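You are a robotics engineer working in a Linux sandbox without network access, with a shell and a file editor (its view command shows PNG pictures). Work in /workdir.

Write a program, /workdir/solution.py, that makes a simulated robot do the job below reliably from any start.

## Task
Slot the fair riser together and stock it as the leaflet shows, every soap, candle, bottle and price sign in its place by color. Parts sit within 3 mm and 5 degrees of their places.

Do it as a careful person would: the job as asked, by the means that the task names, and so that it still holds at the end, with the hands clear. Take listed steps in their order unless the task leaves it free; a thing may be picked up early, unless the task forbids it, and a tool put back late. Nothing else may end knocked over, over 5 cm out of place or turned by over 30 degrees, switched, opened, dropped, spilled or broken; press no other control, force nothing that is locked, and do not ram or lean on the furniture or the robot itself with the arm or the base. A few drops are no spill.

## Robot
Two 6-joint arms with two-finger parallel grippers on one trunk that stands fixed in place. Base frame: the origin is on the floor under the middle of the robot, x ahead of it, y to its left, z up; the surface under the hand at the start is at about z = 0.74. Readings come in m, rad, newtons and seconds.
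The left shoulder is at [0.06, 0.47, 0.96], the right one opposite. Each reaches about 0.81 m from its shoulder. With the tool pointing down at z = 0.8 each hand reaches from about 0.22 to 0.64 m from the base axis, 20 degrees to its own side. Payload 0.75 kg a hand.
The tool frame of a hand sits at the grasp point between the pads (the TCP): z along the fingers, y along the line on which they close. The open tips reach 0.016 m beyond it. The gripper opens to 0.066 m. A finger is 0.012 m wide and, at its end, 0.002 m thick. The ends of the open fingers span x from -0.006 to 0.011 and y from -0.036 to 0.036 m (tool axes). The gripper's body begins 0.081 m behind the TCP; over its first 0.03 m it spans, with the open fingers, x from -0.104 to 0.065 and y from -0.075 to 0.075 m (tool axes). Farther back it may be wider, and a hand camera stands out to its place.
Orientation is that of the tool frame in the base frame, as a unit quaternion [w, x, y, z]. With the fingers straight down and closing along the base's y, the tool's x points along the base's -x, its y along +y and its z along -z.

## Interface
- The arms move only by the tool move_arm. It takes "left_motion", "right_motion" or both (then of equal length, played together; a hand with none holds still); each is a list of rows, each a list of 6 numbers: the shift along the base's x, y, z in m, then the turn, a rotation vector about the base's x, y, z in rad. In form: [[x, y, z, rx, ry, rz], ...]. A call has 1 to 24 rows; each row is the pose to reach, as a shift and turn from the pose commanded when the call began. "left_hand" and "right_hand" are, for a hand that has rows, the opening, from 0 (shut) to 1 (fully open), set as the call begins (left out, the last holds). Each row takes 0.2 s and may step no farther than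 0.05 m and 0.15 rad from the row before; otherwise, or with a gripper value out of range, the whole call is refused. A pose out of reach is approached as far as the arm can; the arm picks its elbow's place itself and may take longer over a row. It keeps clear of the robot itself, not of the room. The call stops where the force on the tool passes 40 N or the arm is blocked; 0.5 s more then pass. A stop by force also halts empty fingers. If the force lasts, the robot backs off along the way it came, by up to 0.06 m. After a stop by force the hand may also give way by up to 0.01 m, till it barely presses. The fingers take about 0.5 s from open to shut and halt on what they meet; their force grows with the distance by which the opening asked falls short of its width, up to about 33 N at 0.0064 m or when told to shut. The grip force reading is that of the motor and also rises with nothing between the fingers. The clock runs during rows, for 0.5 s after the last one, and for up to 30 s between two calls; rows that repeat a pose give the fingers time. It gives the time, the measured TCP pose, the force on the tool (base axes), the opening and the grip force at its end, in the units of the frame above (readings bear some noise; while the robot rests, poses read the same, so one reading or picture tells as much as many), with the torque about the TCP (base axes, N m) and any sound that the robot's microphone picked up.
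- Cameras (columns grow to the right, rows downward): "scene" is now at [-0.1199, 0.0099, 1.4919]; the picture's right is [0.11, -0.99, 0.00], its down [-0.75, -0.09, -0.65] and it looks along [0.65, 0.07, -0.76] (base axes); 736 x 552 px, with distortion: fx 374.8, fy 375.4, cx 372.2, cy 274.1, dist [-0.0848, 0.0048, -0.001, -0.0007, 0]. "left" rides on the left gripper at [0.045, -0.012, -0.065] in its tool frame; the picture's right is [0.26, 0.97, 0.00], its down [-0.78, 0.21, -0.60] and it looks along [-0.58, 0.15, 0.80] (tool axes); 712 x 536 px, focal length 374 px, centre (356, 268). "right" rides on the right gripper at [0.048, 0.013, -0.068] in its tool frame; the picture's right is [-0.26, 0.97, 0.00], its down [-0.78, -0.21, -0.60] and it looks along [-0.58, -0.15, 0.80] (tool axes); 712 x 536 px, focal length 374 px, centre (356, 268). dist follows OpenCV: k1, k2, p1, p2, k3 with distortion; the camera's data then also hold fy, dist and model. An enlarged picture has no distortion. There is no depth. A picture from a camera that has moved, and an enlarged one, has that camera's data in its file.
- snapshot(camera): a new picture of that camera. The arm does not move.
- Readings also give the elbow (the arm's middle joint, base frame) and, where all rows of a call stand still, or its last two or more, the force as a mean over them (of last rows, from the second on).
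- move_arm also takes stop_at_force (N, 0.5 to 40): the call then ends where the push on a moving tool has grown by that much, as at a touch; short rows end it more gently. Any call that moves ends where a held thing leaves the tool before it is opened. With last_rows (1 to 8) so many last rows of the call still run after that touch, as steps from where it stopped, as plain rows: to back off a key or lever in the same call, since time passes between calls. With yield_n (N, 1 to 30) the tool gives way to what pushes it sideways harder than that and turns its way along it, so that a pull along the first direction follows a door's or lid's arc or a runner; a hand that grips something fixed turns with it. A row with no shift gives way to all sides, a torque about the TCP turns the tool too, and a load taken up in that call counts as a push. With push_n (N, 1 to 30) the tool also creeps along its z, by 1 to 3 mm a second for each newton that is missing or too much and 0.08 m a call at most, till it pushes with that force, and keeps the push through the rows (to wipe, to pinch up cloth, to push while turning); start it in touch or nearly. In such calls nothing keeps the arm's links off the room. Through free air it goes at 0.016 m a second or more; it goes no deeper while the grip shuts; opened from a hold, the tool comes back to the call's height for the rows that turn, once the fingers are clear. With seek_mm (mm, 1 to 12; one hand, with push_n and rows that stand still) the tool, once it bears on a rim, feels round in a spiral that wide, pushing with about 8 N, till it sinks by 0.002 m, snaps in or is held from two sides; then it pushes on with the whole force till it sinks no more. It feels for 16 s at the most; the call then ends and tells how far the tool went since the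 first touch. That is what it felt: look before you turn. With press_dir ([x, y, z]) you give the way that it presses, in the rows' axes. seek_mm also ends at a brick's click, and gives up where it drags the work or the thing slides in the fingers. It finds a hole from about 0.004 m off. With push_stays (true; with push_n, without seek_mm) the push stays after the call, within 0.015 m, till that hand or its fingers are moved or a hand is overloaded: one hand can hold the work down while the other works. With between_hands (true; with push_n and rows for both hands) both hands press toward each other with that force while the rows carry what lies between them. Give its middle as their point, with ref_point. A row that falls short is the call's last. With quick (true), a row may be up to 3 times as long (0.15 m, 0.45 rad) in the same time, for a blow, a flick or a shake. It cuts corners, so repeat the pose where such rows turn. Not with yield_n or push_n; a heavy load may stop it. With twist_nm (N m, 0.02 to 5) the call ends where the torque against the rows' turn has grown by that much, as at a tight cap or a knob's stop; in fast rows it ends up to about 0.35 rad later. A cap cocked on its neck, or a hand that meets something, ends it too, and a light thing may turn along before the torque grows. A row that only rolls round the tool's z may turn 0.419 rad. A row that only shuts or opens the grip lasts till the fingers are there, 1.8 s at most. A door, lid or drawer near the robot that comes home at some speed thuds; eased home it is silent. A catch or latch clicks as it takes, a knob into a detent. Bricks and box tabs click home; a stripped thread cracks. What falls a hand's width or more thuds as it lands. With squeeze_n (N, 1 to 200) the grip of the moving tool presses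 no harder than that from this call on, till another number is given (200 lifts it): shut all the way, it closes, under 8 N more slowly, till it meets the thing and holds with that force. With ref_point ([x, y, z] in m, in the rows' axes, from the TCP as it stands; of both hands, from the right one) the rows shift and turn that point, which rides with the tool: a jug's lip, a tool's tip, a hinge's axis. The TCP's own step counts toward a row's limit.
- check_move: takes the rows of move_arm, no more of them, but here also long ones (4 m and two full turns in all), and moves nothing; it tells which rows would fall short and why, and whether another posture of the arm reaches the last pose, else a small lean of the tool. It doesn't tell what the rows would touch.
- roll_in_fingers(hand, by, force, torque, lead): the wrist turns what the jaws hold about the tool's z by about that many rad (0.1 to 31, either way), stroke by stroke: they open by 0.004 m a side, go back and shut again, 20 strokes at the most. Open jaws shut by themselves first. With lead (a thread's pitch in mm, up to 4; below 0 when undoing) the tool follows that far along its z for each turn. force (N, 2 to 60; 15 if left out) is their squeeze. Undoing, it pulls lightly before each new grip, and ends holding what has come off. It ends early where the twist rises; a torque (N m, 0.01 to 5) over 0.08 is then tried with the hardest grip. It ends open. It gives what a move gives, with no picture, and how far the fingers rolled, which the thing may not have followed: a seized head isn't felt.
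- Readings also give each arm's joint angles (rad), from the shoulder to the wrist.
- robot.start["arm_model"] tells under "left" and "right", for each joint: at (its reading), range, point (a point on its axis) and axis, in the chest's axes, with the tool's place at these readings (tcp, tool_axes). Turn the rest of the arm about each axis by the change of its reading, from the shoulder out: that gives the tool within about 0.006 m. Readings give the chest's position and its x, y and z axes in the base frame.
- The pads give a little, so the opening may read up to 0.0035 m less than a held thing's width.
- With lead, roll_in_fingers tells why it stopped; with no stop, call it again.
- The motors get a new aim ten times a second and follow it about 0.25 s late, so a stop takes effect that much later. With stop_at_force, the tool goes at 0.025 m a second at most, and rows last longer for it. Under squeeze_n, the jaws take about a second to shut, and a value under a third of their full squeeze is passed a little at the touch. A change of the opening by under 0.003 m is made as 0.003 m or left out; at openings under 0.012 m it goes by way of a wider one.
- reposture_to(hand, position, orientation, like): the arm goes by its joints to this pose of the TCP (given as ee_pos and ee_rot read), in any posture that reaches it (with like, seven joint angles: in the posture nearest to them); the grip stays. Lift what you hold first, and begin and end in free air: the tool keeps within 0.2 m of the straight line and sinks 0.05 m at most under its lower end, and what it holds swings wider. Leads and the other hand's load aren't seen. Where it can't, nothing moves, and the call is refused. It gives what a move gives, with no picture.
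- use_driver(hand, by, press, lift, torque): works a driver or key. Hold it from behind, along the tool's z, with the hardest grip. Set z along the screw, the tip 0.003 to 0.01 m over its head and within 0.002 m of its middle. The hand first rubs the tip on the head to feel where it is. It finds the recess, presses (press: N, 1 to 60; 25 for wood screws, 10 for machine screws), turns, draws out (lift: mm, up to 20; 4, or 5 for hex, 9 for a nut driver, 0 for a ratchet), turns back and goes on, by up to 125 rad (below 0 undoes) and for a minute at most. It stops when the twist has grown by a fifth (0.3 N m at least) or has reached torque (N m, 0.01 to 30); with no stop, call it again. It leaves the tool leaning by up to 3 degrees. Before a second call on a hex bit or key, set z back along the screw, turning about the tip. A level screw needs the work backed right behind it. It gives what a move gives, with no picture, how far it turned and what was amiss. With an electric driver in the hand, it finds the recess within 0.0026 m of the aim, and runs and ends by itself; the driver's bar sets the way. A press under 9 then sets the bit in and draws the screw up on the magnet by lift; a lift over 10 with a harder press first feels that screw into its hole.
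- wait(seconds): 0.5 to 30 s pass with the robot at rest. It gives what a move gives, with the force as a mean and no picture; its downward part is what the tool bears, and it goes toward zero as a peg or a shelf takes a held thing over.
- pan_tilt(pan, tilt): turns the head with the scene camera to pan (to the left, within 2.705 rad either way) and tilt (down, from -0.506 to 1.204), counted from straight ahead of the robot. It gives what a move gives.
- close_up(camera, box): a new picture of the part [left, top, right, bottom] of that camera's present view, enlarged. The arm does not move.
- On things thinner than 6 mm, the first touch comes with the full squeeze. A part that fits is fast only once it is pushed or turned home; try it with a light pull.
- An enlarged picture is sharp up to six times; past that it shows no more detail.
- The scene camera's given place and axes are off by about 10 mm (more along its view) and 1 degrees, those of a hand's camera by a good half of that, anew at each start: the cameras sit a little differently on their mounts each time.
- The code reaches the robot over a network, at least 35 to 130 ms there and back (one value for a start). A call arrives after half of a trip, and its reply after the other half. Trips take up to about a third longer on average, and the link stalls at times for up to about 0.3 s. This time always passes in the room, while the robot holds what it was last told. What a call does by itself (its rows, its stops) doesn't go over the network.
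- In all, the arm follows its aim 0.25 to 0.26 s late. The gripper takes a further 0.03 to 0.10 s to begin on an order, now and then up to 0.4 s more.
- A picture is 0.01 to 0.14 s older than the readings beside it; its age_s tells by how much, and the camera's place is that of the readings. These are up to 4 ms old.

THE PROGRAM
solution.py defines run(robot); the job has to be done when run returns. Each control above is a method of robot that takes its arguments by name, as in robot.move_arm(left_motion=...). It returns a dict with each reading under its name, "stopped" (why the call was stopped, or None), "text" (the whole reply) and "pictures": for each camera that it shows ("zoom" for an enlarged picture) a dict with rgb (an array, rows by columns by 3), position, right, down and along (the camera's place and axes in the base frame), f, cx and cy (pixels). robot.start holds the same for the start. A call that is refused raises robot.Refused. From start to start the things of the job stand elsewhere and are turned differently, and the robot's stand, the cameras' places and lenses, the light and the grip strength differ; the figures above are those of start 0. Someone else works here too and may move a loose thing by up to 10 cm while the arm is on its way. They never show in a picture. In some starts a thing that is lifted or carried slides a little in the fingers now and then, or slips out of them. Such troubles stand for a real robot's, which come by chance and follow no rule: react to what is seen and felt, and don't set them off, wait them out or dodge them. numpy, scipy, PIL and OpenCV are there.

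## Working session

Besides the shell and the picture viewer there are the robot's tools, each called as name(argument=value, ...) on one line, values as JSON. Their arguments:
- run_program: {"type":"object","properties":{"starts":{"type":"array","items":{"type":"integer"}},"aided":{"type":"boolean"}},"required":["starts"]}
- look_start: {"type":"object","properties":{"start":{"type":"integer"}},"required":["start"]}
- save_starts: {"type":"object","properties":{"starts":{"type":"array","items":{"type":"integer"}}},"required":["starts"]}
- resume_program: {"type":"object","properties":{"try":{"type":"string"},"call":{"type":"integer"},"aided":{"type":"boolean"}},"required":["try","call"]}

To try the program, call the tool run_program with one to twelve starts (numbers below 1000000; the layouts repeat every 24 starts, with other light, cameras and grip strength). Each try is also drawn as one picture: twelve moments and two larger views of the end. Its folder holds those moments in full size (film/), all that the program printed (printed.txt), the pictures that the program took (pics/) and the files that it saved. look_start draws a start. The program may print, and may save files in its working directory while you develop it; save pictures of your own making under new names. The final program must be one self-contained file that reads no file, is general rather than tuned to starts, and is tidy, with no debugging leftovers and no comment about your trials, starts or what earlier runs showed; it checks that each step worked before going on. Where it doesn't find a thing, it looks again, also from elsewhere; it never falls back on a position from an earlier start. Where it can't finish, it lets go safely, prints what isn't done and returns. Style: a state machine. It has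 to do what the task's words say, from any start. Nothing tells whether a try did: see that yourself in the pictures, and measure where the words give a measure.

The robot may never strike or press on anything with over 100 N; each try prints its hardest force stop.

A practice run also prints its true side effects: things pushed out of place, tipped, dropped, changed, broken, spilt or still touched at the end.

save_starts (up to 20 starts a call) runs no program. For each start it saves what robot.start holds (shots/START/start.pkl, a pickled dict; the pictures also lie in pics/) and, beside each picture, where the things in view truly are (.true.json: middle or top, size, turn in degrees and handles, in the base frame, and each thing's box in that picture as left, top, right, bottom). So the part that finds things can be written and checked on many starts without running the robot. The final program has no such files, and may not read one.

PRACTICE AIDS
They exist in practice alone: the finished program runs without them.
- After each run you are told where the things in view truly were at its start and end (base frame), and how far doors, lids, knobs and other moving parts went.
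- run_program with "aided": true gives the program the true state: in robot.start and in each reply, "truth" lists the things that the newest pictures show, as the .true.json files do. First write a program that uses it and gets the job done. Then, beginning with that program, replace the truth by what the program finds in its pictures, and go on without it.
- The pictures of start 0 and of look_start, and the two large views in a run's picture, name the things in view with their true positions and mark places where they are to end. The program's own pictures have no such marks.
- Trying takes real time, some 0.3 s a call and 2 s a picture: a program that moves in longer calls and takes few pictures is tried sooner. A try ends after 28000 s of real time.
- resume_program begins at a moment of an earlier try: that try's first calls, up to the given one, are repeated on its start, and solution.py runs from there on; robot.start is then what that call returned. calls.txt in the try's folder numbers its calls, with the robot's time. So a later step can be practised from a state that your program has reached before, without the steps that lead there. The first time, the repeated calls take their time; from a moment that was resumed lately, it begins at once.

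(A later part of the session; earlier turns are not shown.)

```bash
cd /workdir/dev; cat src/d_parts.py src/i_planning.py
```

```text
# ---------------------------------------------------------------- the kit and the workplace

TRAY_TOP = 0.749
POCKETS_X, POCKET_FLOOR, SIGN_X, SIGN_FLOOR = (-95, -31.8, 31.4), 7, 96, 3
STEPS = {"soap": (-63, 42), "candle": (1, 78), "bottle": (65, 114)}
COLOURS = {"soap": ("pink", "green", "purple"), "candle": ("yellow", "red", "teal"),
           "bottle": ("blue", "white", "orange")}
SIGN_COLOURS = {"bottle": "blue", "candle": "yellow", "soap": "pink"}
RACK_SLOTS = [place(x, y) for x, y in ((-35, -190), (-35, -224), (-32, -260), (-32, -297))]
HOLDER_SLOTS = [place(x, -355, 2, -90) for x in (-187, -151, -115)]
LETTERING = np.random.default_rng(0).uniform((-96, -30, 14), (-78, 30, 14), (400, 3)) * MM
HALF_TURNS = np.array([np.eye(4), place(yaw=180)])


def bench_shape():
    """The tray with its rack and sign holder, on the mat and the table."""
    shape = Shape()
    shape.block(-205, 134.5, -439.5, 439.5, -9, 0)
    shape.solid(-235, 570, -599, 602, -38, -9)
    shape.block(-201, -101.5, -383, -327, 0, 9.5)
    for x in (-85, 15):
        shape.block(x - 8, x + 8, -314, -175, 0, 20)
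        shape.patch("walnut", (x - 6, x + 6, -220, -195, 20, 20), UP)
    shape.patch("walnut", (-195, -105, -382, -377, 10, 10), UP)
    shape.patch("mat", (150, 235, -120, 100, -9, -9), UP)
    shape.patch("mat", (-200, 130, 445, 465, -9, -9), UP)
    return shape


def room_shape():
    """The outlines of the table and the mat, and what stands round them: leaflet, cloth, door and walls."""
    shape = Shape()
    shape.rim(-235, 570, -598.5, 602.5, -9, hollow=False)
    shape.rim(-214.8, 244.3, -129.6, 470, -8.5, hollow=False)
    shape.solids.append(Solid([(x, y, z) for x, z in ((170, -9), (370, -9), (255, 300), (285, 300))
                               for y in (142, 580)]))
    shape.solid(190, 450, -600, -390, -9, 15)
    shape.solid(-215, 700, -730, -668, -300, 1200)
    shape.solid(-160, 15, -670, -608, 240, 290)
    shape.solid(-900, 700, 645, 750, -300, 1200)
    shape.solid(-900, 700, 585, 650, 380, 800)
    shape.solid(570, 700, -730, 750, -9, 1200)
    return shape


def base_shape():
    shape = Shape()
    shape.block(-127.5, 127.5, -155, 155, 0, 14)
    shape.coat("cherry")
    for y in (-136, 136):
        shape.rim(-73.1, 68.1, y - 4.6, y + 4.6, 14)
        shape.patch("slot", (-65, 60, y - 2, y + 2, 14, 14), UP)
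    shape.wall([(x, y, 14) for x in (0, -52, 47) for y in (-147.8, 147.8)], LEFT, 14.4)
    shape.rests = (1, 0, 0, 0, 0, 0)
    shape.bears_things = True
    return shape


def side_shape():
    top = [-125, 36, -114.6, 23, -107.4, 36]
    for x, z in STEPS.values():
        top += [x - 32, z, x - 12, z + 12, x + 12, z]
    shape = Shape()
    shape.plate(8, top + [97.3, 225, 107.4, 203, 114.6, 225, 125], [-125, 11, -72.5, 0, 67.5, 11, 125])
    shape.coat("sage")
    shape.set_feet(-72.5, 67.5)
    shape.pinch([(1, 0, 70), (20, 0, 62), (-20, 0, 62), (45, 0, 100), (45, 0, 80), (65, 0, 105), (85, 0, 100),
                 (111, 0, 100), (111, 0, 70), (111, 0, 40), (111, 0, 140), (-45, 0, 30), (30, 0, 25)], LEFT, 8)
    for y in (-5.5, 0, 5.5):
        shape.pinch([(111, y, 128), (111, y, 150)], AHEAD, 27.7, 1.5)
        shape.pinch([(x, y, z + 9) for x, z in STEPS.values()], AHEAD, 24, 2)
        shape.pinch([(-42, y, 21)], UP, 42, 2)
    return shape


def shelf_shape(goods):
    shape = Shape()
    shape.block(-155, 155, -29, 29, 0, 12)
    for x in (-136, 136):
        shape.rim(x - 4.6, x + 4.6, -12.6, 12.6, 12)
    shape.rim(SIGN_X - 22, SIGN_X + 22, -3.1, 3.1, 12)
    for x, colour in zip(POCKETS_X, COLOURS[goods]):
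        if goods == "soap":
            shape.rim(x - 24.1, x + 24.1, -11.1, 11.1, 12)
        else:
            shape.ring(x, 0, 12, 23.35 if goods == "candle" else 19.35, (90, 180))
        shape.ring(x, 0, POCKET_FLOOR + 0.25, 8.5, (90, 90), lift=6)
        shape.patch(colour, (x - 5, x + 5, -5, 5, POCKET_FLOOR, POCKET_FLOOR), UP)
    shape.pinch([(x, 0, z) for x in (0, -15, 15, -30, 30, -45, 45, -65, 65) for z in (10, 2)], LEFT, 58)
    shape.pinch([(x, 0, 10) for x in (-85, 85, -105, 105, -125, 125)], LEFT, 58)
    shape.pinch([(x, y, 6) for x in (0, -63, 63) for y in (-20, 20)], UP, 12, 2)
    shape.wall([(0, 0, 15)], AHEAD, {"soap": 15, "candle": 17.5, "bottle": 25.5}[goods])
    shape.set_feet(-136, 136)
    shape.rests = (0.8, 0.07, 0.07, 0, 0, 0.06)
    shape.stands_alone = shape.bears_things = True
    return shape


def board_shape(paint, height, notch):
    """The rail or the header: a long board with two notches below."""
    shape = Shape()
    shape.plate(6, [-155, height, 155], [-155, 0, -140.6, notch, -131.4, 0, 131.4, notch, 140.6, 0, 155])
    shape.coat(paint)
    shape.set_feet(-136, 136)
    along = (0, -20, 20, -40, 40, -70, 70)
    shape.pinch([(x, 0, z) for x in along for z in (height + 1, height - 7, 9)], LEFT, 6)
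    shape.pinch([(x, y, height / 2) for x in along for y in (0, 6.5)], UP, height, 1)
    shape.symmetries = HALF_TURNS
    return shape


def sign_shape(colour):
    shape = Shape()
    shape.plate(5, [-21, 40, 21], [-21, 0, 21], 0.7)
    shape.coat(colour)
    shape.nearly_square()
    shape.set_feet(-21, 21)
    shape.pinch([(x, 0, z) for x in (0, -13, 13) for z in (32, 20, 8)], LEFT, 5)
    shape.pinch([(0, y, z) for y in (0, 7) for z in (31, 22)], AHEAD, 42, 0.7)
    shape.pinch([(0, 0, 20), (0, 7, 20)], UP, 40, 0.7)
    shape.symmetries = HALF_TURNS
    return shape


def soap_shape(colour):
    shape = Shape()
    shape.block(-23, 23, -10, 10, 0, 42, chamfer=1)
    for z, (x, y) in itertools.product((15.2, 26.8), ((23, 10), (-23, -10))):
        shape.line((x, y, z), (-x, y, z), *[np.sign(y) * LEFT] * 2)
        shape.line((x, y, z), (x, -y, z), *[np.sign(x) * AHEAD] * 2)
    shape.coat(colour, lambda x, y, z: abs(z - 21) > 7)
    shape.nearly_square()
    shape.set_feet(-23, 23)
    upside_down = pose([0, 0, 0.042], about(0, np.pi))
    shape.symmetries = np.concatenate([HALF_TURNS, HALF_TURNS @ upside_down])
    shape.pinch([(0, 0, 21), (0, 0, 30), (-9, 0, 30), (9, 0, 30)], LEFT, 20)
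    shape.pinch([(0, 0, 21), (0, 0, 30)], AHEAD, 46, 0.2)
    shape.pinch([(0, 0, 21)], UP, 42, 0.2)
    shape.stands_alone = True
    return shape


def candle_shape(colour):
    shape = Shape()
    shape.lathe([(0, 0, False), (21.2, 0, False), (22, 0.8, False), (22.1, 23.5, True), (22.1, 33.4, True),
                 (21.5, 34, False), (16, 34, True), (0, 34, False)])
    shape.drum((22.5, 0), (22.5, 34))
    shape.coat(colour, lambda x, y, z: (z < 21) | (np.hypot(x, y) < 13))
    shape.coat("tin", lambda x, y, z: (z > 33.9) & (np.hypot(x, y) > 16.5))
    shape.pinch([(0, 0, 17), (0, 0, 24)], LEFT, 44.4)
    shape.pinch([(0, 0, 17), (0, 10, 17)], UP, 34, 0.5)
    shape.stands_alone = True
    return shape


def bottle_shape(colour):
    shape = Shape()
    shape.lathe([(0, 0, False), (16.5, 0, False), (18, 1.5, False), (18, 41.5, False), (16, 45.5, False),
                 (13, 48.5, False), (11.9, 52, True), (12.5, 61.6, True), (0, 61.6, False)])
    shape.drum((18.4, 0), (18.4, 42), (13, 49))
    shape.drum((12.3, 49), (12.7, 61.6))
    shape.coat(colour, lambda x, y, z: z < 47)
    shape.pinch([(0, 0, 33), (0, 0, 24), (0, 0, 11)], LEFT, 36)
    shape.rests = (0.6, 0.1, 0.1, 0.1, 0.1, 0)
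    shape.stands_alone = True
    return shape


def hand_shape(side):
    """The gripper's body, its two cameras and the wrist, in the tool frame."""
    shape = Shape()
    shape.solid(-22, 22, -75, 75, -104, -81)
    shape.solid(-31, 31, -40, 40, -104, -81)
    shape.solid(-42, 14, -19, 19, -140, -104)
    shape.solid(-75, -40, -19, 19, -141, -120)
    shape.solid(-116, -68, -24, 24, -143, -102)
    shape.solid(31, 67, -17 + 12 * MIRROR[side], 17 + 12 * MIRROR[side], -102, -75)
    shape.drum((35, -200), (35, -140))
    return shape


def finger_shape(sign):
    """The finger on the tool's +y or -y side when shut, with the edges that the hand's camera sees."""
    shape = Shape()
    shape.solids.append(Solid([(x, sign * y, z) for z, x0, x1, y0, y1 in FINGER_SECTIONS
                               for x in (x0, x1) for y in (y0, y1)]))
    tip, heel, back = (7.97, 0.47, 16), (-1.92, 0.26, 15.65), (8.04, 2.27, 16)
    for a, b in ((back, (14.4, 15.29, -15)), (heel, (-16.14, 4.14, -25)), (tip, heel), (tip, (13.9, 3.82, -15))):
        shape.line(np.multiply(a, (1, sign, 1)), np.multiply(b, (1, sign, 1)), AHEAD, -UP)
    return shape


def bare_shape(*bounds):
    shape = Shape()
    for each in bounds:
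        shape.solid(*each)
    return shape


def hand_spheres(side):
    """Spheres that fill the hand: x, y, z, radius, and the share of the opening by which each moves along y."""
    rows = [(x, y, -92.5, 15, 0) for x in (-10, 10) for y in np.linspace(-62, 62, 7)]
    rows += [(x, y, -92.5, 15, 0) for x in (-19, 19) for y in (-27, 0, 27)]
    rows += [(x, y, -122, 24, 0) for x in (-98, -86) for y in (-7, 7)]
    rows += [(x, y + 12 * MIRROR[side], -88, 16, 0) for x in (43, 54) for y in (-4, 4)]
    rows += [(-14, 0, -122, 27, 0), (-55, 0, -130, 20, 0), (0, 0, -165, 40, 0), (0, 0, -200, 42, 0)]
    for z in (15, 10, 4, -4, -15, -27, -41, -56, -70):
        x0, x1, y0, y1 = (np.interp(z, FINGER_SECTIONS[:, 0], column) for column in FINGER_SECTIONS.T[1:])
        r = (y1 - y0) / 2
        rows += [(x, sign * (y0 + r), z, r, sign / 2) for x in np.linspace(x0 + r, x1 - r, 3) for sign in (-1, 1)]
    return np.array(rows) * (MM, MM, MM, MM, 1)


FINGER_SECTIONS = np.array([(-81, -21, 21, 9, 28), (-50, -27, 27, 7, 28), (-35, -21, 20, 5.5, 24),
                            (-15, -13, 14.4, 3.6, 15.3), (16, -2, 8, 0.3, 2.3)])
HANDS = {side: hand_shape(side) for side in MIRROR}
HAND_SPHERES = {side: hand_spheres(side) for side in MIRROR}
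FINGERS = {sign: finger_shape(sign) for sign in (-1, 1)}
FOREARM_SHAPE = bare_shape((-22, 22, -22, 22, -30, 200), (-45, 45, -45, 45, 180, 325), (-40, 40, -40, 40, -40, 70))
FOREARM_SPHERES = np.array([(60, 40), (100, 30), (135, 30), (170, 30), (220, 55), (290, 55)]) * MM
UPPER_ARM_SHAPE = bare_shape((-70, 25, -30, 30, -60, 310))
DECK = Body("deck", bare_shape((-300, 182, -610, 610, 500, 834)), np.eye(4))


# ---------------------------------------------------------------- planning

PINCH_POINT = np.array([3, 0, 8]) * MM
STAND_OFF = 60 * MM
PICK_SPARE, RELEASE_SPARE = 14 * MM, 6 * MM
JOINT_LEVERS = np.array([0.5, 0.5, 0.35, 0.15, 0.2, 0.12])
AXLE, REGRIP_COST = 140 * MM, 8
RANDOM = np.random.default_rng(0)


def backed(tools, distance):
    """Tool poses drawn back along the fingers."""
    return tools @ pose(-UP * distance)


def poses_from(positions, rotations):
    result = np.tile(np.eye(4), (len(positions), 1, 1))
    result[:, :3, 3], result[:, :3, :3] = positions, rotations
    return result


def crowding(gaps, least, scale):
    """A cost that grows as gaps get narrow and is infinite under the least."""
    return np.where(gaps > least, 3 * np.exp((least - gaps).clip(max=0) / scale), np.inf)


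def cheapest(options):
    """The option whose first item, its cost, is least; None if there is none at a finite cost."""
    return min((option for option in options if np.isfinite(option[0])), key=lambda option: option[0], default=None)


def lever_cost(shape, tool):
    """A cost for the thing's weight turning it between the pads."""
    lever = np.linalg.norm(np.cross(apply(tool, PINCH_POINT) - shape.centre, tool[:3, 1]))
    return lever / 0.1 + (lever / 0.07) ** 3


class Holds:
    """Ways to hold a thing: tool poses in its frame, the widths between the fingers, and costs."""

    def __init__(self, tools, widths, costs):
        self.tools, self.widths, self.costs = np.array(tools), np.array(widths), np.array(costs)

    def __len__(self):
        return len(self.costs)

    def __iter__(self):
        return (self[[i]] for i in range(len(self)))

    def __getitem__(self, index):
        return Holds(self.tools[index], self.widths[index], self.costs[index])

    def plus(self, costs):
        return Holds(self.tools, self.widths, self.costs + costs)

    def all_round(self, shape):
        """The same holds for each of the shape's symmetries."""
        count = len(shape.symmetries)
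        return Holds((shape.symmetries[:, None] @ self.tools).reshape(-1, 4, 4),
                     np.tile(self.widths, count), np.tile(self.costs, count))

    def best(self, count, shuffle=0.0):
        order = np.argsort(self.costs + shuffle * RANDOM.random(len(self)))
        return self[order[:min(count, np.isfinite(self.costs).sum())]]

    def openings(self, spare):
        return np.minimum(self.widths + spare, FULL_OPENING)


@cache
def holds_of(shape, side):
    """All holds in which the hand itself keeps clear of the shape."""
    rows = []
    for (point, axis, width, cost), sign, angle in itertools.product(shape.pinches, (-1, 1), range(0, 360, 15)):
        tool = frame(point, turn(axis * angle * DEG) @ np.roll(axis, 1), sign * axis) @ pose(-PINCH_POINT)
        rows.append((tool, width, cost + lever_cost(shape, tool)))
    holds, alone = Holds(*zip(*rows)), [Body("thing", shape, np.eye(4))]
    gaps = [clearance(*hand_points(side, backed(holds.tools, back), holds.openings(PICK_SPARE) + 0.01), alone)
            for back in np.linspace(0, STAND_OFF, 4)]
    pads = np.array([apply(tool, [PINCH_POINT, PINCH_POINT + 5 * MM * UP]) for tool in holds.tools])
    astray = np.where(clearance(pads, 0, alone) < 1.1 * MM, 0, np.inf)
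    return holds.plus(crowding(np.min(gaps, 0), 4 * MM, 2 * MM) + astray).best(len(holds))


def flattened(p):
    """A pose's x and y in millimetres and its yaw in degrees."""
    return np.array([p[0, 3] / MM, p[1, 3] / MM, np.arctan2(p[1, 0], p[0, 0]) / DEG])


def trailer_moves(hitch):
    """The small moves, in its own frame, that the base makes when it is led by a point."""
    line = unit(hitch * (1, 1, 0))
    return [move for sign in (-1, 1) for move in (pose(sign * 12 * MM * line), twist(np.r_[0, 0, 0, sign * 5 * DEG * UP], -AXLE * line))]


@cache
def wall_holds(shape):
    """The holds that reach into the shape's hollows; they serve to move it, not to seat it."""
    return [Holds([frame(point, -UP, sign * axis) @ pose(-PINCH_POINT)], [width], [1 + abs(point[0]) / 0.04])
            for point, axis, width in shape.walls for sign in (-1, 1)]


class Planner:
    """Chooses holds, meeting places for the two hands, viewpoints and paths."""

    def __init__(self, workplace):
        self.workplace, self.rig = workplace, workplace.rig

    def fixtures(self, thing):
        return self.workplace.known(but=thing) + [self.workplace.bench, self.workplace.room]

    def stroke_costs(self, arm, tools, openings, shifts, bodies):
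        """The costs of working at tool poses: coming and going along the fingers, and making the shifts."""
        costs = np.zeros(len(tools))
        for back, shift in [(b, 0 * UP) for b in np.linspace(0, STAND_OFF, 4)] + [(0, s) for s in shifts]:
            live = np.nonzero(np.isfinite(costs))[0]
< truncated lines 343-414 >
...    queue = [(0, REGRIP_COST * ((arm, hold) != present), i, ((poses[i], i),)) for i, (arm, hold) in enumerate(grips)]
        visited, order = set(), itertools.count(len(grips))
        for _ in range(400):
            batch = [heapq.heappop(queue) for _ in range(min(len(queue), 100))]
            if not batch:
                return None
            poses, held = (np.array(column) for column in zip(*(way[-1] for *_, way in batch)))
            gaps = clearance(rim @ poses[:, :3, :3].swapaxes(1, 2) + poses[:, None, :3, 3], 0, bodies + [DECK])
            extra = np.where(gaps > least, 0.0, np.inf)
            for arm in self.rig.arms:
                mine = np.isfinite(extra) & [grips[i][0] is arm for i in held]
                extra[mine] = self.stroke_costs(arm, poses[mine] @ tools[held[mine]], np.full(mine.sum(), 25 * MM), [], bodies)
            for (_, cost, _, way), more in sorted(zip(batch, extra), key=lambda pair: pair[0][1]):
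                here, i = way[-1]
                if more > 3.5:
                    continue
                if (abs(flattened(inverse(home) @ here)) < (12, 12, 2.7)).all():
                    first = way[0][1]
                    return [each for each, _ in itertools.takewhile(lambda step: step[1] == first, way)], *grips[first]
                onward = [(here @ move, i, 1) for move in moves[i]]
                onward += [(here, j, REGRIP_COST) for j in range(len(grips)) if len(way) > 1 and way[-2][1] == i]
                for there, j, price in onward:
                    x, y, yaw = flattened(inverse(home) @ there)
                    cell = (x // 9, y // 9, yaw // 4, j)
                    if cell not in visited and abs(x) < 150:
                        visited.add(cell)
                        total = cost + price + more / 4
                        heapq.heappush(queue, (total + np.hypot(x, y) / 10 + abs(yaw) / 2, total, next(order), (*way, (there, j))))
        return None

    def transfers(self, thing):
        """The ways to change the hold on a thing, best first: their least cost, and how many holds to try."""
        ways = [(6, 24, self.choose_handover), (12, 8, partial(self.choose_handover, handovers=2))]
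        return [(6, 6, self.choose_set_down)] * thing.shape.stands_alone + ways

    def free_places(self, thing, arm, held, rest, reserved=()):
        """Poses on free and level ground, turned about the vertical from the rest, and the costs of setting the thing there."""
        shape, bench, bodies = thing.shape, self.workplace.bench, self.fixtures(thing)
        centres = apply(bench.pose, RANDOM.uniform((-0.19, -0.42, 0), (0.12, 0.42, 0), (12000, 3)))
        square = RANDOM.integers(0, 4, len(centres)) * np.pi / 2
        turns = bench.pose[:3, :3] @ about(2, square + RANDOM.uniform(-1, 1, len(centres)) ** 3 * np.pi / 4) @ rest
        shelves = [other.pose for other in self.workplace.known(but=thing)
                   if shape.bears_things and reserved and other.shape.bears_things and not other.seated and other.pose[2, 2] > 0.999]
        poses = np.concatenate([np.reshape(shelves, (-1, 4, 4)), poses_from(centres - turns @ shape.centre, turns)])
        boxes = shape.box @ poses[:, :3, :3].swapaxes(1, 2) + poses[:, None, :3, 3]
        levels = Ground(bench, self.workplace.known(but=thing)).height(boxes + 0.25 * (boxes.mean(1, keepdims=True) - boxes))
        poses[:, 2, 3] += levels[:, 0] - boxes[..., 2].min(1)
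        usable = (np.ptp(levels, axis=1) < MM) & ((abs(levels[:, 0] - TRAY_TOP) < MM) | (np.arange(len(poses)) < len(shelves)))
        usable &= np.linalg.norm((poses - thing.pose)[:, :2, 3], axis=1) >= (0.03 if reserved else 0)
        usable &= strain(arm.joints_for(poses @ held.tools)) < 2
        poses, levels = poses[usable][:1200], levels[usable][:1200, :1]
        points = shape.probes @ poses[:, :3, :3].swapaxes(1, 2) + poses[:, None, :3, 3]
        points[..., 2] = points[..., 2].clip(levels + 19 * MM)
        room = clearance(points, 0, [body for body in [*bodies, *reserved] if body is not bench], 0.05)
        free = np.nonzero((room > 15 * MM) & (clearance(points, 0, [bench]) > 15 * MM))[0][:150]
        poses, costs = poses[free], (0.05 - room[free]) / 0.03 + (levels[free, 0] - TRAY_TOP) / 0.008
        tools = pose(UP * 3 * MM) @ poses @ held.tools
        costs += self.stroke_costs(arm, tools, held.openings(PICK_SPARE).repeat(len(poses)), [UP * 0.03], bodies)
        costs += 10 * shape.radius * joint_distances(arm.joints_for(tools), arm.joints_for(thing.pose @ held.tools))[:, 0]
        return poses[np.isfinite(costs)], costs[np.isfinite(costs)]

    def places_to_leave(self, thing, arm, held, reserved):
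        """Free places for the thing on the side that is now lowest, or failing that on another."""
        for rest in sorted(RESTS[np.nonzero(thing.shape.rests)], key=lambda rest: -rest[2] @ thing.pose[2, :3]):
            poses, costs = self.free_places(thing, arm, held, rest, reserved)
            if len(poses) or arm.load is not thing:
                break
        return poses, costs

    def choose_set_down(self, thing, arm, held, seating):
        """The cost, no hold, and a free place at which to set the thing down so that a hand can seat it."""
        upright = thing.shape.symmetries[np.argmax(thing.shape.symmetries[:, 2, 2] * held.tools[0, 2, 2] < 0)]
        poses, costs = self.free_places(thing, arm, held, upright[:3, :3])
        poses, costs, bodies = poses[costs < 5], costs[costs < 5], self.fixtures(thing)
        onward = np.full(len(poses), np.inf)
        for taker, takes in seating.items():
            takes = takes.best(60, shuffle=1.5)
            tools = poses[:, None] @ takes.tools
            rough = strain(taker.joints_for(tools)) + takes.costs + costs[:, None] + RANDOM.random(tools.shape[:2])
            which, take = np.unravel_index(np.argsort(rough, None)[:500], rough.shape)
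            picking = self.stroke_costs(taker, tools[which, take], takes.openings(PICK_SPARE)[take], [UP * 0.03], bodies)
            np.minimum.at(onward, which, picking + takes.costs[take])
        costs += onward
        return (3 + costs.min(), None, poses[costs.argmin()]) if np.isfinite(costs).any() else None

    def choose_handover(self, thing, giver, held, seating, handovers=1):
        """The cost, the other hand's hold and the thing's pose for the first of so many handovers."""
        taker = self.rig.other(giver)
        takes = seating[taker] if handovers == 1 else holds_of(thing.shape, taker.side).all_round(thing.shape)
        takes = takes.best(300, shuffle=3)
        hand = hand_bodies(giver.side, held.tools[0], held.openings(RELEASE_SPARE)[0])
        for back, away in [(b, 0) for b in np.linspace(0, STAND_OFF, 4)] + [(0, 0.02), (0, 0.04)]:
            tools = pose(held.tools[0, :3, 2] * away) @ backed(takes.tools, back)
            gaps = clearance(*hand_points(taker.side, tools, takes.openings(PICK_SPARE)), hand, 0.04)
            takes = takes.plus(crowding(gaps, 5 * MM, 8 * MM) / 3).best(300)
        takes = takes.plus(1 + takes.tools[:, :3, 2] @ held.tools[0, :3, 2]).best(4, shuffle=handovers - 0.7)
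        for take in takes:
            rest = self.choose_handover(thing, taker, take, seating, handovers - 1) if handovers > 1 else (0,)
            meeting = rest and self.choose_meeting(thing, giver, held, take)
            if meeting:
                return 2 + take.costs[0] + rest[0] + meeting[0], take, meeting[1]
        return None

    def choose_meeting(self, thing, giver, held, take):
        """A pose of the thing, low over the table, at which both arms can hold it: cost and pose."""
        taker, shape = self.rig.other(giver), thing.shape
        front = self.workplace.bench.pose[0, 3] - 0.15
        centres = RANDOM.uniform((front, -0.12, 0.86), (front + 0.12, 0.12, 1.12), (2500, 3))
        turns = Rotation.random(len(centres), random_state=RANDOM)
        for round_ in range(3):
            poses = poses_from(centres - turns.apply(shape.centre), turns.as_matrix())
            q = [arm.joints_for(poses @ backed(hold.tools, back))
                 for arm, hold in ((giver, held), (taker, take)) for back in (0, STAND_OFF)]
            costs = sum(map(strain, q)) / 2 + 4 * (centres[:, 2] - 0.86)
            costs += 0.15 * abs(q[0] - giver.q).sum(1) * (giver.load is not None)
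            for hold in (held, take):
                tools = poses @ hold.tools
                costs += 15 * abs((np.cross(centres - tools[:, :3, 3], UP) * tools[:, :3, 1]).sum(1))
            order = np.argsort(costs)[:min(40, np.isfinite(costs).sum())]
            if not len(order):
                return None
            if round_ < 2:
                parents = np.repeat(order[:20], 25)
                turns = Rotation.from_rotvec(RANDOM.normal(0, 0.2, (len(parents), 3))) * turns[parents]
                centres = centres[parents] + RANDOM.normal(0, 0.02, (len(parents), 3)) * (0.3, 1, 1)
        bodies = self.fixtures(thing)
        gaps = [arm.gaps(joints[order], FULL_OPENING, bodies) for arm, joints in zip((giver, giver, taker, taker), q)]
        gaps.append(clearance(shape.probes @ poses[order, :3, :3].swapaxes(1, 2) + poses[order, None, :3, 3], 0, bodies, 0.03))
        for i in order[np.min(gaps, 0) > 0.025][:5]:
            carried = [Body(thing.name, shape, poses[i])]
            if all(arm.gaps(mine[[i]], 0, other.bodies(theirs[i])[3:], enough=0.04)[0] > 0.03
                   and clearance(apply(poses[i], shape.probes)[None], 0, arm.bodies(mine[i])[3:])[0] > 0.015
                   for arm, mine, other, theirs in ((giver, q[0], taker, q[2]), (taker, q[2], giver, q[0]))):
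                return costs[i], poses[i]
        return None

    def choose_viewpoint(self, arm, points, distance, cost_of=lambda directions: 0):
        """A posture from which the arm's camera sees the points well."""
        bodies, target = self.workplace.obstacles(arm), points.mean(0)
        turns = Rotation.random(5000, random_state=RANDOM).as_matrix()
        turns = turns[turns[:, 2, 2] < 0]
        directions = turns @ unit([0, -0.25, 1])
        eyes = target - directions * distance * RANDOM.uniform(0.9, 1.4, (len(turns), 1))
        q = arm.joints_for(poses_from(eyes, turns) @ inverse(arm.mount))
        costs = strain(q) + cost_of(directions) + np.linalg.norm(eyes - target, axis=1) / distance
        costs += np.linalg.norm((q - arm.q) * JOINT_LEVERS, axis=1)
        order = np.argsort(costs)[:min(150, np.isfinite(costs).sum())]
        order = order[arm.gaps(q[order], FULL_OPENING, bodies, enough=0.05) > 0.04][:30]
        if not len(order):
            return None
        unseen = [hidden(eyes[i], points, bodies).mean() + hidden(self.rig.head[:3, 3], points, arm.bodies(q[i])).mean() / 2
                  for i in order]
        return q[order[np.argmin(costs[order] + 6 * np.array(unseen))]]

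    def choose_display(self, arm):
        """A posture near the present one in which the head sees the load, well clear of everything."""
        thing, bodies = arm.load, self.workplace.obstacles(arm, but=arm.load)
        turns = Rotation.from_rotvec(RANDOM.normal(0, 0.3, (300, 3))).as_matrix() @ arm.pose[:3, :3]
        q = arm.joints_for(poses_from(arm.pose[:3, 3] + RANDOM.uniform((-0.1, -0.1, 0), 0.08, (300, 3)), turns))
        q = q[np.isfinite(strain(q))]
        costs = strain(q) - 100 * arm.gaps(q, arm.opening, bodies, thing, 0.05)
        unseen = [hidden(self.rig.head[:3, 3], apply(arm.tool_at(each) @ arm.grip, thing.shape.probes), arm.bodies(each)).mean()
                  for each in q]
        return q[np.argmin(costs + 4 * np.array(unseen))] if len(q) else arm.q

    def roadmap_nodes(self, arm, ends, count):
        """Postures from which a path may be made: above and behind both ends, and scattered in between."""
        tools = arm.tool_at(ends)
        ladders = [pose([-back, 0, up]) @ tools for up in (0.02, 0.05, 0.1, 0.2) for back in (0, 0.04, 0.1)]
        ladders += [pose(UP * up) @ backed(tools, back) for up in (0, 0.04) for back in (0.03, 0.07)]
        shares = (RANDOM.uniform(-0.1, 1.1, (count, 1)) + RANDOM.normal(0, 0.2, (count, 6))).clip(0, 1)
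        shifts = RANDOM.uniform((-0.15, -0.08, 0), (0.05, 0.08, 0.3), (count, 3)) * RANDOM.random((count, 1)) ** 0.5
        scattered = poses_from(shifts, np.eye(3)) @ arm.tool_at(ends[0] + shares * (ends[1] - ends[0]))
        nodes = arm.joints_for(np.concatenate(ladders + [scattered]))
        nodes[-count // 2:] += RANDOM.normal(0, 0.04, (-(-count // 2), 6)) / JOINT_LEVERS
        return nodes[np.isfinite(strain(nodes))]

    def find_path(self, arm, goal):
        """Postures that lead the arm and its load to the goal, as clear of everything as may be."""
        bodies, ends = self.workplace.obstacles(arm, but=arm.load), np.array([arm.q, goal])
        end_gaps = arm.gaps(ends, arm.opening, bodies, arm.load)

        def free(q):
            wanted = (end_gaps - 2 * MM + widening * joint_distances(q, ends)).min(1).clip(max=margin)
            return arm.gaps(q, arm.opening, bodies, arm.load) > wanted

        def joined(a, b):
            return free(np.linspace(a, b, int(joint_distances(a[None], b[None])[0, 0] / 0.012) + 3)[1:-1]).all()

        for margin, widening, count in ((0.025, 0.2, 250), (0.02, 0.08, 600), (0.01, 0.04, 900), (0.004, 0, 1500)):
            if joined(*ends):
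                return ends[1:]
            nodes = self.roadmap_nodes(arm, ends, count)
            route = lazy_route(np.vstack([ends, nodes[free(nodes)]]), joined)
            if route is not None:
                path, i = [], 0
                while i < len(route) - 1:
                    i = next(j for j in range(len(route) - 1, i, -1) if j == i + 1 or joined(route[i], route[j]))
                    path += [route[i]] * 2
                return np.array(path[:-1])
        raise Setback(f"no free path for the {arm.side} arm")


def joint_distances(a, b):
    return cdist(a * JOINT_LEVERS, b * JOINT_LEVERS)


def lazy_route(nodes, joined):
    """The shortest route from the first node to the second, testing only the links that it would use."""
    lengths = joint_distances(nodes, nodes)
    rank = lengths.argsort(1).argsort(1)
    near = rank <= np.where(np.arange(len(nodes)) < 2, 30, 10)[:, None]
    lengths, checked = (lengths + 0.01) * (near | near.T), set()
    for _ in range(150):
        before = shortest_path(lengths, "D", indices=1, return_predecessors=True)[1]
        if before[0] < 0:
            return None
        route = [0]
        while route[-1] != 1:
            route.append(before[route[-1]])
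        for i, j in zip(route, route[1:]):
            if (i, j) not in checked and not joined(nodes[i], nodes[j]):
                lengths[i, j] = lengths[j, i] = 0
            checked.add((i, j))
        if lengths[route[:-1], route[1:]].all():
            return nodes[route]
    return None


def lift_of(thing):
    return (45 if thing.slots or thing.seated else 30) * MM
```

```bash
cd /workdir/dev; sed -n 112,196p src/i_planning.py
```

```text
        return self.workplace.known(but=thing) + [self.workplace.bench, self.workplace.room]

    def stroke_costs(self, arm, tools, openings, shifts, bodies):
        """The costs of working at tool poses: coming and going along the fingers, and making the shifts."""
        costs = np.zeros(len(tools))
        for back, shift in [(b, 0 * UP) for b in np.linspace(0, STAND_OFF, 4)] + [(0, s) for s in shifts]:
            live = np.nonzero(np.isfinite(costs))[0]
            q = arm.joints_for(pose(shift) @ backed(tools[live], back))
            cost = strain(q)
            within = np.isfinite(cost)
            cost[within] += crowding(arm.gaps(q[within], openings[live][within], bodies, enough=0.012), MM, 2.5 * MM)
            costs[live] = np.maximum(costs[live], cost)
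        return costs

    def pick_costs(self, arm, thing, holds):
        return self.stroke_costs(arm, thing.pose @ holds.tools, holds.openings(PICK_SPARE),
                                 [UP * lift_of(thing) * share for share in (0.5, 1)], self.fixtures(thing))

    def seat_costs(self, arm, thing, holds):
        """The cost of seating the thing from each hold, for each of its symmetries."""
        every = holds.all_round(thing.shape)
        costs = self.stroke_costs(arm, pose(UP * thing.drop) @ self.workplace.seat_of(thing) @ every.tools, every.openings(RELEASE_SPARE),
                                  [UP * (thing.depth + 5 * MM - thing.drop), self.entry_of(thing) - UP * thing.drop], self.fixtures(thing))
        return costs.reshape(-1, len(holds))

    def entry_of(self, thing):
        """The shift from the thing's seat to where it is first brought."""
        return UP * (thing.depth + 25 * MM) - self.workplace.base.pose[:3, 0] * 12 * MM

    def seating_holds(self, thing):
        """For each arm, all holds with the cost of seating the thing from them."""
        holds = {arm: holds_of(thing.shape, arm.side) for arm in self.rig.arms}
        return {arm: each.plus(self.seat_costs(arm, thing, each).min(0)).all_round(thing.shape) for arm, each in holds.items()}

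    def pick_holds(self, arm, thing):
        holds = holds_of(thing.shape, arm.side).all_round(thing.shape)
        return holds.plus(self.pick_costs(arm, thing, holds))

    def choose_pick(self, thing, seating):
        """The cost, arm and hold to pick the thing up with, so that it needs the least passing on."""
        picks, options = {}, []
        for arm in self.rig.arms:
            picks[arm] = self.pick_holds(arm, thing)
            direct = picks[arm].plus(seating[arm].costs).best(1)
            options += [(direct.costs[0], arm, direct)] if direct else []
        for least, tries, transfer in self.transfers(thing):
            if any(option[0] < least for option in options):
                break
            for arm in picks:
                onward = ((hold, transfer(thing, arm, hold, seating)) for hold in picks[arm].best(tries, shuffle=2))
                options += [(hold.costs[0] + found[0], arm, hold)
                            for hold, found in itertools.islice((pair for pair in onward if pair[1]), 2)]
        return cheapest(options)

    def choose_clearing(self, thing, reserved):
        """The cost, arm and hold to pick the thing up with and put it out of the reserved room."""
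        options = []
        for arm in self.rig.arms:
            walls = [hold.plus(self.pick_costs(arm, thing, hold)) for hold in wall_holds(thing.shape)]
            options += [(hold.costs[0] + self.places_to_leave(thing, arm, hold, reserved)[1].min(initial=np.inf), arm, hold)
                        for hold in [*self.pick_holds(arm, thing).best(6, shuffle=2), *walls] if np.isfinite(hold.costs[0])]
        return cheapest(options)

    def choose_towing(self, present=()):
        """The first leg of a way for the base to the middle of the tray: the base's poses, an arm and a hold.

        Pinched at a wall, the base follows like a trailer: it can be drawn or pushed in line, or swung
        about an axle beyond its middle. Changing the hold, from the present one if any, costs extra.
        """
        base, home = self.workplace.base, self.workplace.bench.pose @ place(-5, 5)
        bodies, probes = self.fixtures(base), base.shape.probes
        rim = probes[(probes[:, 2] > 13 * MM) & (abs(probes[:, :2]) > (0.125, 0.15)).any(1)] - 3 * MM * UP
        grips = list(itertools.product(self.rig.arms, wall_holds(base.shape)))
        tools = np.array([hold.tools[0] for _, hold in grips])
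        moves = np.array([trailer_moves(apply(tool, PINCH_POINT)) for tool in tools])
        x, y, yaw = flattened(inverse(home) @ base.pose)
        poses = np.tile(home @ place(x, y, 0, yaw), (len(grips), 1, 1))
        least = min(10 * MM, clearance(apply(poses[0], rim)[None], 0, bodies + [DECK])[0] - MM)
        queue = [(0, REGRIP_COST * ((arm, hold) != present), i, ((poses[i], i),)) for i, (arm, hold) in enumerate(grips)]
        visited, order = set(), itertools.count(len(grips))
        for _ in range(400):
            batch = [heapq.heappop(queue) for _ in range(min(len(queue), 100))]
            if not batch:
                return None
            poses, held = (np.array(column) for column in zip(*(way[-1] for *_, way in batch)))
```

```bash
cd /workdir/dev; sed -n 1,235p src/j_job.py
```

```text
# ---------------------------------------------------------------- the job

MOST_SETBACKS, MOST_MISSES, MOST_STROKES = 14, 8, 20
HOVER, HOME = 3 * MM, 3 * MM
SEARCH_SPOTS = [(x, y) for x in (-140, 40, 170) for y in (-420, -210, 0, 210, 420)]


def misfit(thing, goal):
    """How far the thing's feet lie sideways from where the goal would put them."""
    feet = thing.shape.feet
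    return abs((apply(thing.pose, feet) - apply(goal, feet))[:, :2]).max()


def doubt_about(thing, pivot, axes, covariance):
    """The covariance about the thing's centre of a motion that is given about a pivot and in other axes."""
    lever = np.eye(6)
    lever[:3, 3:] = np.cross(thing.centre - pivot, np.eye(3))
    change = lever @ np.kron(np.eye(2), axes)
    return change @ covariance @ change.T


def grip_doubt(arm, shift, tilt):
    """The doubt about a held thing, which can slide and turn between the pads but hardly otherwise."""
    return doubt_about(arm.load, apply(arm.pose, PINCH_POINT), arm.pose[:3, :3], doubt((shift, 0.5, shift), (1.2, tilt, 1.2)))


def round_about(point, reach):
    return point + corners(-1, 1, -1, 1, -0.5, 0.5) * reach


class Job:
    """The state machine: each state does one step, checks it, and returns the next state."""

    def __init__(self, robot):
        self.rig = Rig(robot)
        self.workplace = Workplace(self.rig)
        self.planner = Planner(self.workplace)
        self.due = self.thing = self.arm = self.hold = self.seating = self.goal = None
        self.setbacks, self.misses, self.clearing = Counter(), 0, False

    def run(self, state):
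        while state:
            try:
                state = self.enter(state)
            except Setback as setback:
                print(f"{state.__name__}: {setback}")
                self.setbacks[self.due] += 1
                state = self.recover if self.setbacks[self.due] < MOST_SETBACKS + 4 else self.report

    def enter(self, state):
        return state()

    # ---- moves and looks that the states share

    def travel(self, arm, q):
        if abs(q - arm.q).max() > 0.04:
            arm.follow(self.planner.find_path(arm, q))

    def park(self, arm):
        q = solve_joints(arm.side, PARKED[arm.side])
        self.travel(arm, q)
        if arm.adrift:
            arm.jump(q)

    def let_go(self, arm):
        """Opens the fingers a little and draws them back."""
        arm.hold(None)
        arm.set_opening(arm.opening + RELEASE_SPARE + 2 * MM)
        arm.draw_back(STAND_OFF)

    def look_from(self, arm, points, distance):
        """Takes the arm's camera to where it sees the points; None if it can't get there."""
        q = self.planner.choose_viewpoint(arm, points, distance)
        if q is None:
            return None
        self.park(self.rig.other(arm))
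        self.travel(arm, q)
        if arm.opening < FULL_OPENING - 3 * MM:
            arm.set_opening(FULL_OPENING)
        return self.rig.view(arm=arm)

    def look_at_seat(self):
        """Finds how the thing lies to its seat, by both cameras or else by the head's; tells whether it was seen."""
        thing, workplace = self.thing, self.workplace
        points = np.vstack([round_about(point, 0.025) for point in (*thing.box, *apply(workplace.seat_of(thing), thing.shape.box))])
        views = [self.rig.view(points), self.rig.view(arm=self.arm)]
        loose = [thing] + [bearer for bearer in workplace.bearers(thing) if bearer is not workplace.base]
        return bool(workplace.observe(views, loose) or workplace.observe(views[:1], loose, NEAR_TRIES[:2]))

    def find_load(self):
        if not self.look_at_seat():
            raise Setback(f"the {self.thing.name} is not seen in the hand")

    def measure_load(self, shift, tilt):
        """Finds the held thing after a move in which it may have slid and turned by so much."""
        self.thing.doubt = grip_doubt(self.arm, shift, tilt)
        self.expect_jolt()
        self.find_load()

    def measure_feet(self):
        """How far the held thing's feet are beside and above the place where it is to be let go."""
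        self.measure_load(1.5, 2)
        thing, seat = self.thing, self.workplace.seat_of(self.thing)
        heights = (apply(thing.pose, thing.shape.feet) - apply(seat, thing.shape.feet))[:, 2]
        return misfit(thing, seat), heights.max() - thing.drop

    def expect_jolt(self):
        """Widens the doubt about the arm, the base and what holds the thing, which a touch may have shifted."""
        base = self.workplace.base
        self.arm.flaw_doubt += 0.002 * FLAW_DOUBT
        base.doubt = base.doubt + doubt((1.2, 1.2, 0), (0, 0, 0.3))
        for bearer in self.workplace.bearers(self.thing):
            if bearer is not base:
                sway = doubt((0.4, 0.4, 0.1), (0.7 if bearer in self.workplace.sides else 0.1, 0.1, 0.15))
                bearer.doubt = doubt_about(bearer, bearer.pose[:3, 3], bearer.pose[:3, :3], sway)

    # ---- states: finding out what is to be done

    def survey(self):
        for arm in self.rig.arms:
            arm.jump(solve_joints(arm.side, PARKED[arm.side]))
        self.rig.turn_head(0.1, 0.88)
        view = self.workplace.panorama()
        self.workplace.find_bench(view)
        self.workplace.seek(view, self.workplace.things)
        return self.calibrate

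    def calibrate(self):
        """Each hand looks over its half of the table, which shows its arm's flaws and what the head can't see."""
        workplace = self.workplace
        for arm, spots in zip(self.rig.arms, (((-150, 60), (0, 330)), ((0, -190), (30, -400)))):
            for spot in (None, *spots):
                if spot:
                    view = self.look_from(arm, round_about((workplace.bench.pose @ place(*spot, 25))[:3, 3], 0.05), 0.27)
                else:
                    view = self.rig.view(arm=arm)
                if view and workplace.observe([view]):
                    workplace.seek(view, [thing for thing in workplace.things if thing.mark < SURE_MARK])
                    if workplace.base.pose is not None:
                        workplace.read_lettering(view)
        workplace.base.seated = workplace.is_home(workplace.base)
        return self.review

    def review(self):
        """With the hands clear, checks that everything is where it was left."""
        for arm in self.rig.arms:
            self.park(arm)
        view = self.workplace.panorama()
        self.workplace.observe([view])
        self.workplace.seek(view, self.workplace.things)
        return self.choose

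    def choose(self):
        waiting = [thing for thing in self.workplace.things if not thing.seated]
        if not waiting:
            return None
        thing = self.due = self.thing = min(waiting, key=lambda t: (t.step, self.setbacks[t] // 2))
        if self.setbacks[thing] >= MOST_SETBACKS:
            return self.report
        unsure = thing.mark < SURE_MARK or self.setbacks[thing] or self.workplace.is_home(thing, 20 * MM, 20 * DEG)
        return self.locate if unsure else self.plan

    def locate(self):
        """Looks for the thing with a hand's camera: where it was last seen, then all over the table."""
        thing, workplace = self.thing, self.workplace
        spots = [(workplace.bench.pose @ place(*spot, 20))[:3, 3] for spot in SEARCH_SPOTS]
        last_pose = thing.last_pose if thing.pose is None else thing.pose
        if last_pose is not None:
            last_place = apply(last_pose, thing.shape.centre)
            spots = [last_place] + sorted(spots, key=lambda spot: np.linalg.norm(spot - last_place))
        thing.mark = min(thing.mark, FAIR_MARK)
        for spot in spots:
            arms = sorted(self.rig.arms, key=lambda arm: np.linalg.norm(spot - SHOULDER[arm.side]))
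            view = next(filter(None, (self.look_from(arm, round_about(spot, 0.04), 0.2 + thing.shape.radius / 2) for arm in arms)), None)
            if view:
                workplace.observe([view])
                workplace.seek(view, [thing], enough=1)
                if thing.mark > (FAIR_MARK + SURE_MARK) / 2 and workplace.observe([view], [thing], NEAR_TRIES):
                    break
        if thing.mark < FAIR_MARK:
            raise Setback(f"the {thing.name} is not found")
        thing.seated = workplace.is_home(thing)
        return self.review if thing.seated else self.plan

    # ---- states: taking the thing

    def plan(self):
        """Chooses an arm and a hold for the thing that is due; if it is hemmed in, for clearing it or a neighbour."""
        thing, planner, workplace = self.due, self.planner, self.workplace
        hindrances, pick = workplace.hindrances(thing), None
        if not hindrances and thing is workplace.base:
            pick = planner.choose_towing()
        elif not hindrances:
            self.seating = planner.seating_holds(thing)
            pick = planner.choose_pick(thing, self.seating) or planner.choose_pick(thing, self.seating)
        self.clearing = not pick
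        if self.clearing:
            self.setbacks[thing] += 1
            for thing in hindrances or [thing, *workplace.neighbours([thing], 30 * MM)]:
                movable = thing.shape.stands_alone and not workplace.hindrances(thing)
                if pick := movable and planner.choose_clearing(thing, workplace.room_for(self.due, 15 * MM)):
                    break
            else:
                raise Setback(f"no way to take the {self.due.name}")
        self.thing, (_, self.arm, self.hold) = thing, pick
        self.park(self.rig.other(self.arm))
        return self.approach

    def approach(self):
        """Brings the hand before the thing and then close to it, and checks at both places where the thing is."""
        arm, thing, hold = self.arm, self.thing, self.hold.tools[0]
        self.travel(arm, arm.joints_for(backed(thing.pose @ hold, STAND_OFF)))
        arm.set_opening(self.hold.openings(RELEASE_SPARE if thing is self.workplace.base else PICK_SPARE)[0])
        if self.lies_as_expected():
            arm.glide(backed(thing.pose @ hold, STAND_OFF - 8 * MM), rest=0)
            arm.glide(backed(thing.pose @ hold, 24 * MM))
            if self.lies_as_expected():
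                return self.grasp
            arm.draw_back(STAND_OFF / 2)
        if thing.pose is None:
            raise Setback(f"the {thing.name} is not where it was")
        return self.approach if self.rig.other(arm).load else self.plan

    def lies_as_expected(self):
        """Looks at the thing from the hand; if the fit is in doubt, searches the picture for it."""
        thing, workplace = self.thing, self.workplace
        view, expected = self.rig.view(arm=self.arm), thing.pose
        if self.rig.other(self.arm).load:
            if not workplace.observe([view], [thing]):
                raise Setback(f"the {thing.name} is not seen in the other hand")
        else:
            thing.doubt = thing.doubt + doubt((1.5, 1.5, 0.3), (0.2, 0.2, 1))
            if workplace.observe([view], [thing]) < GOOD_FIT:
```

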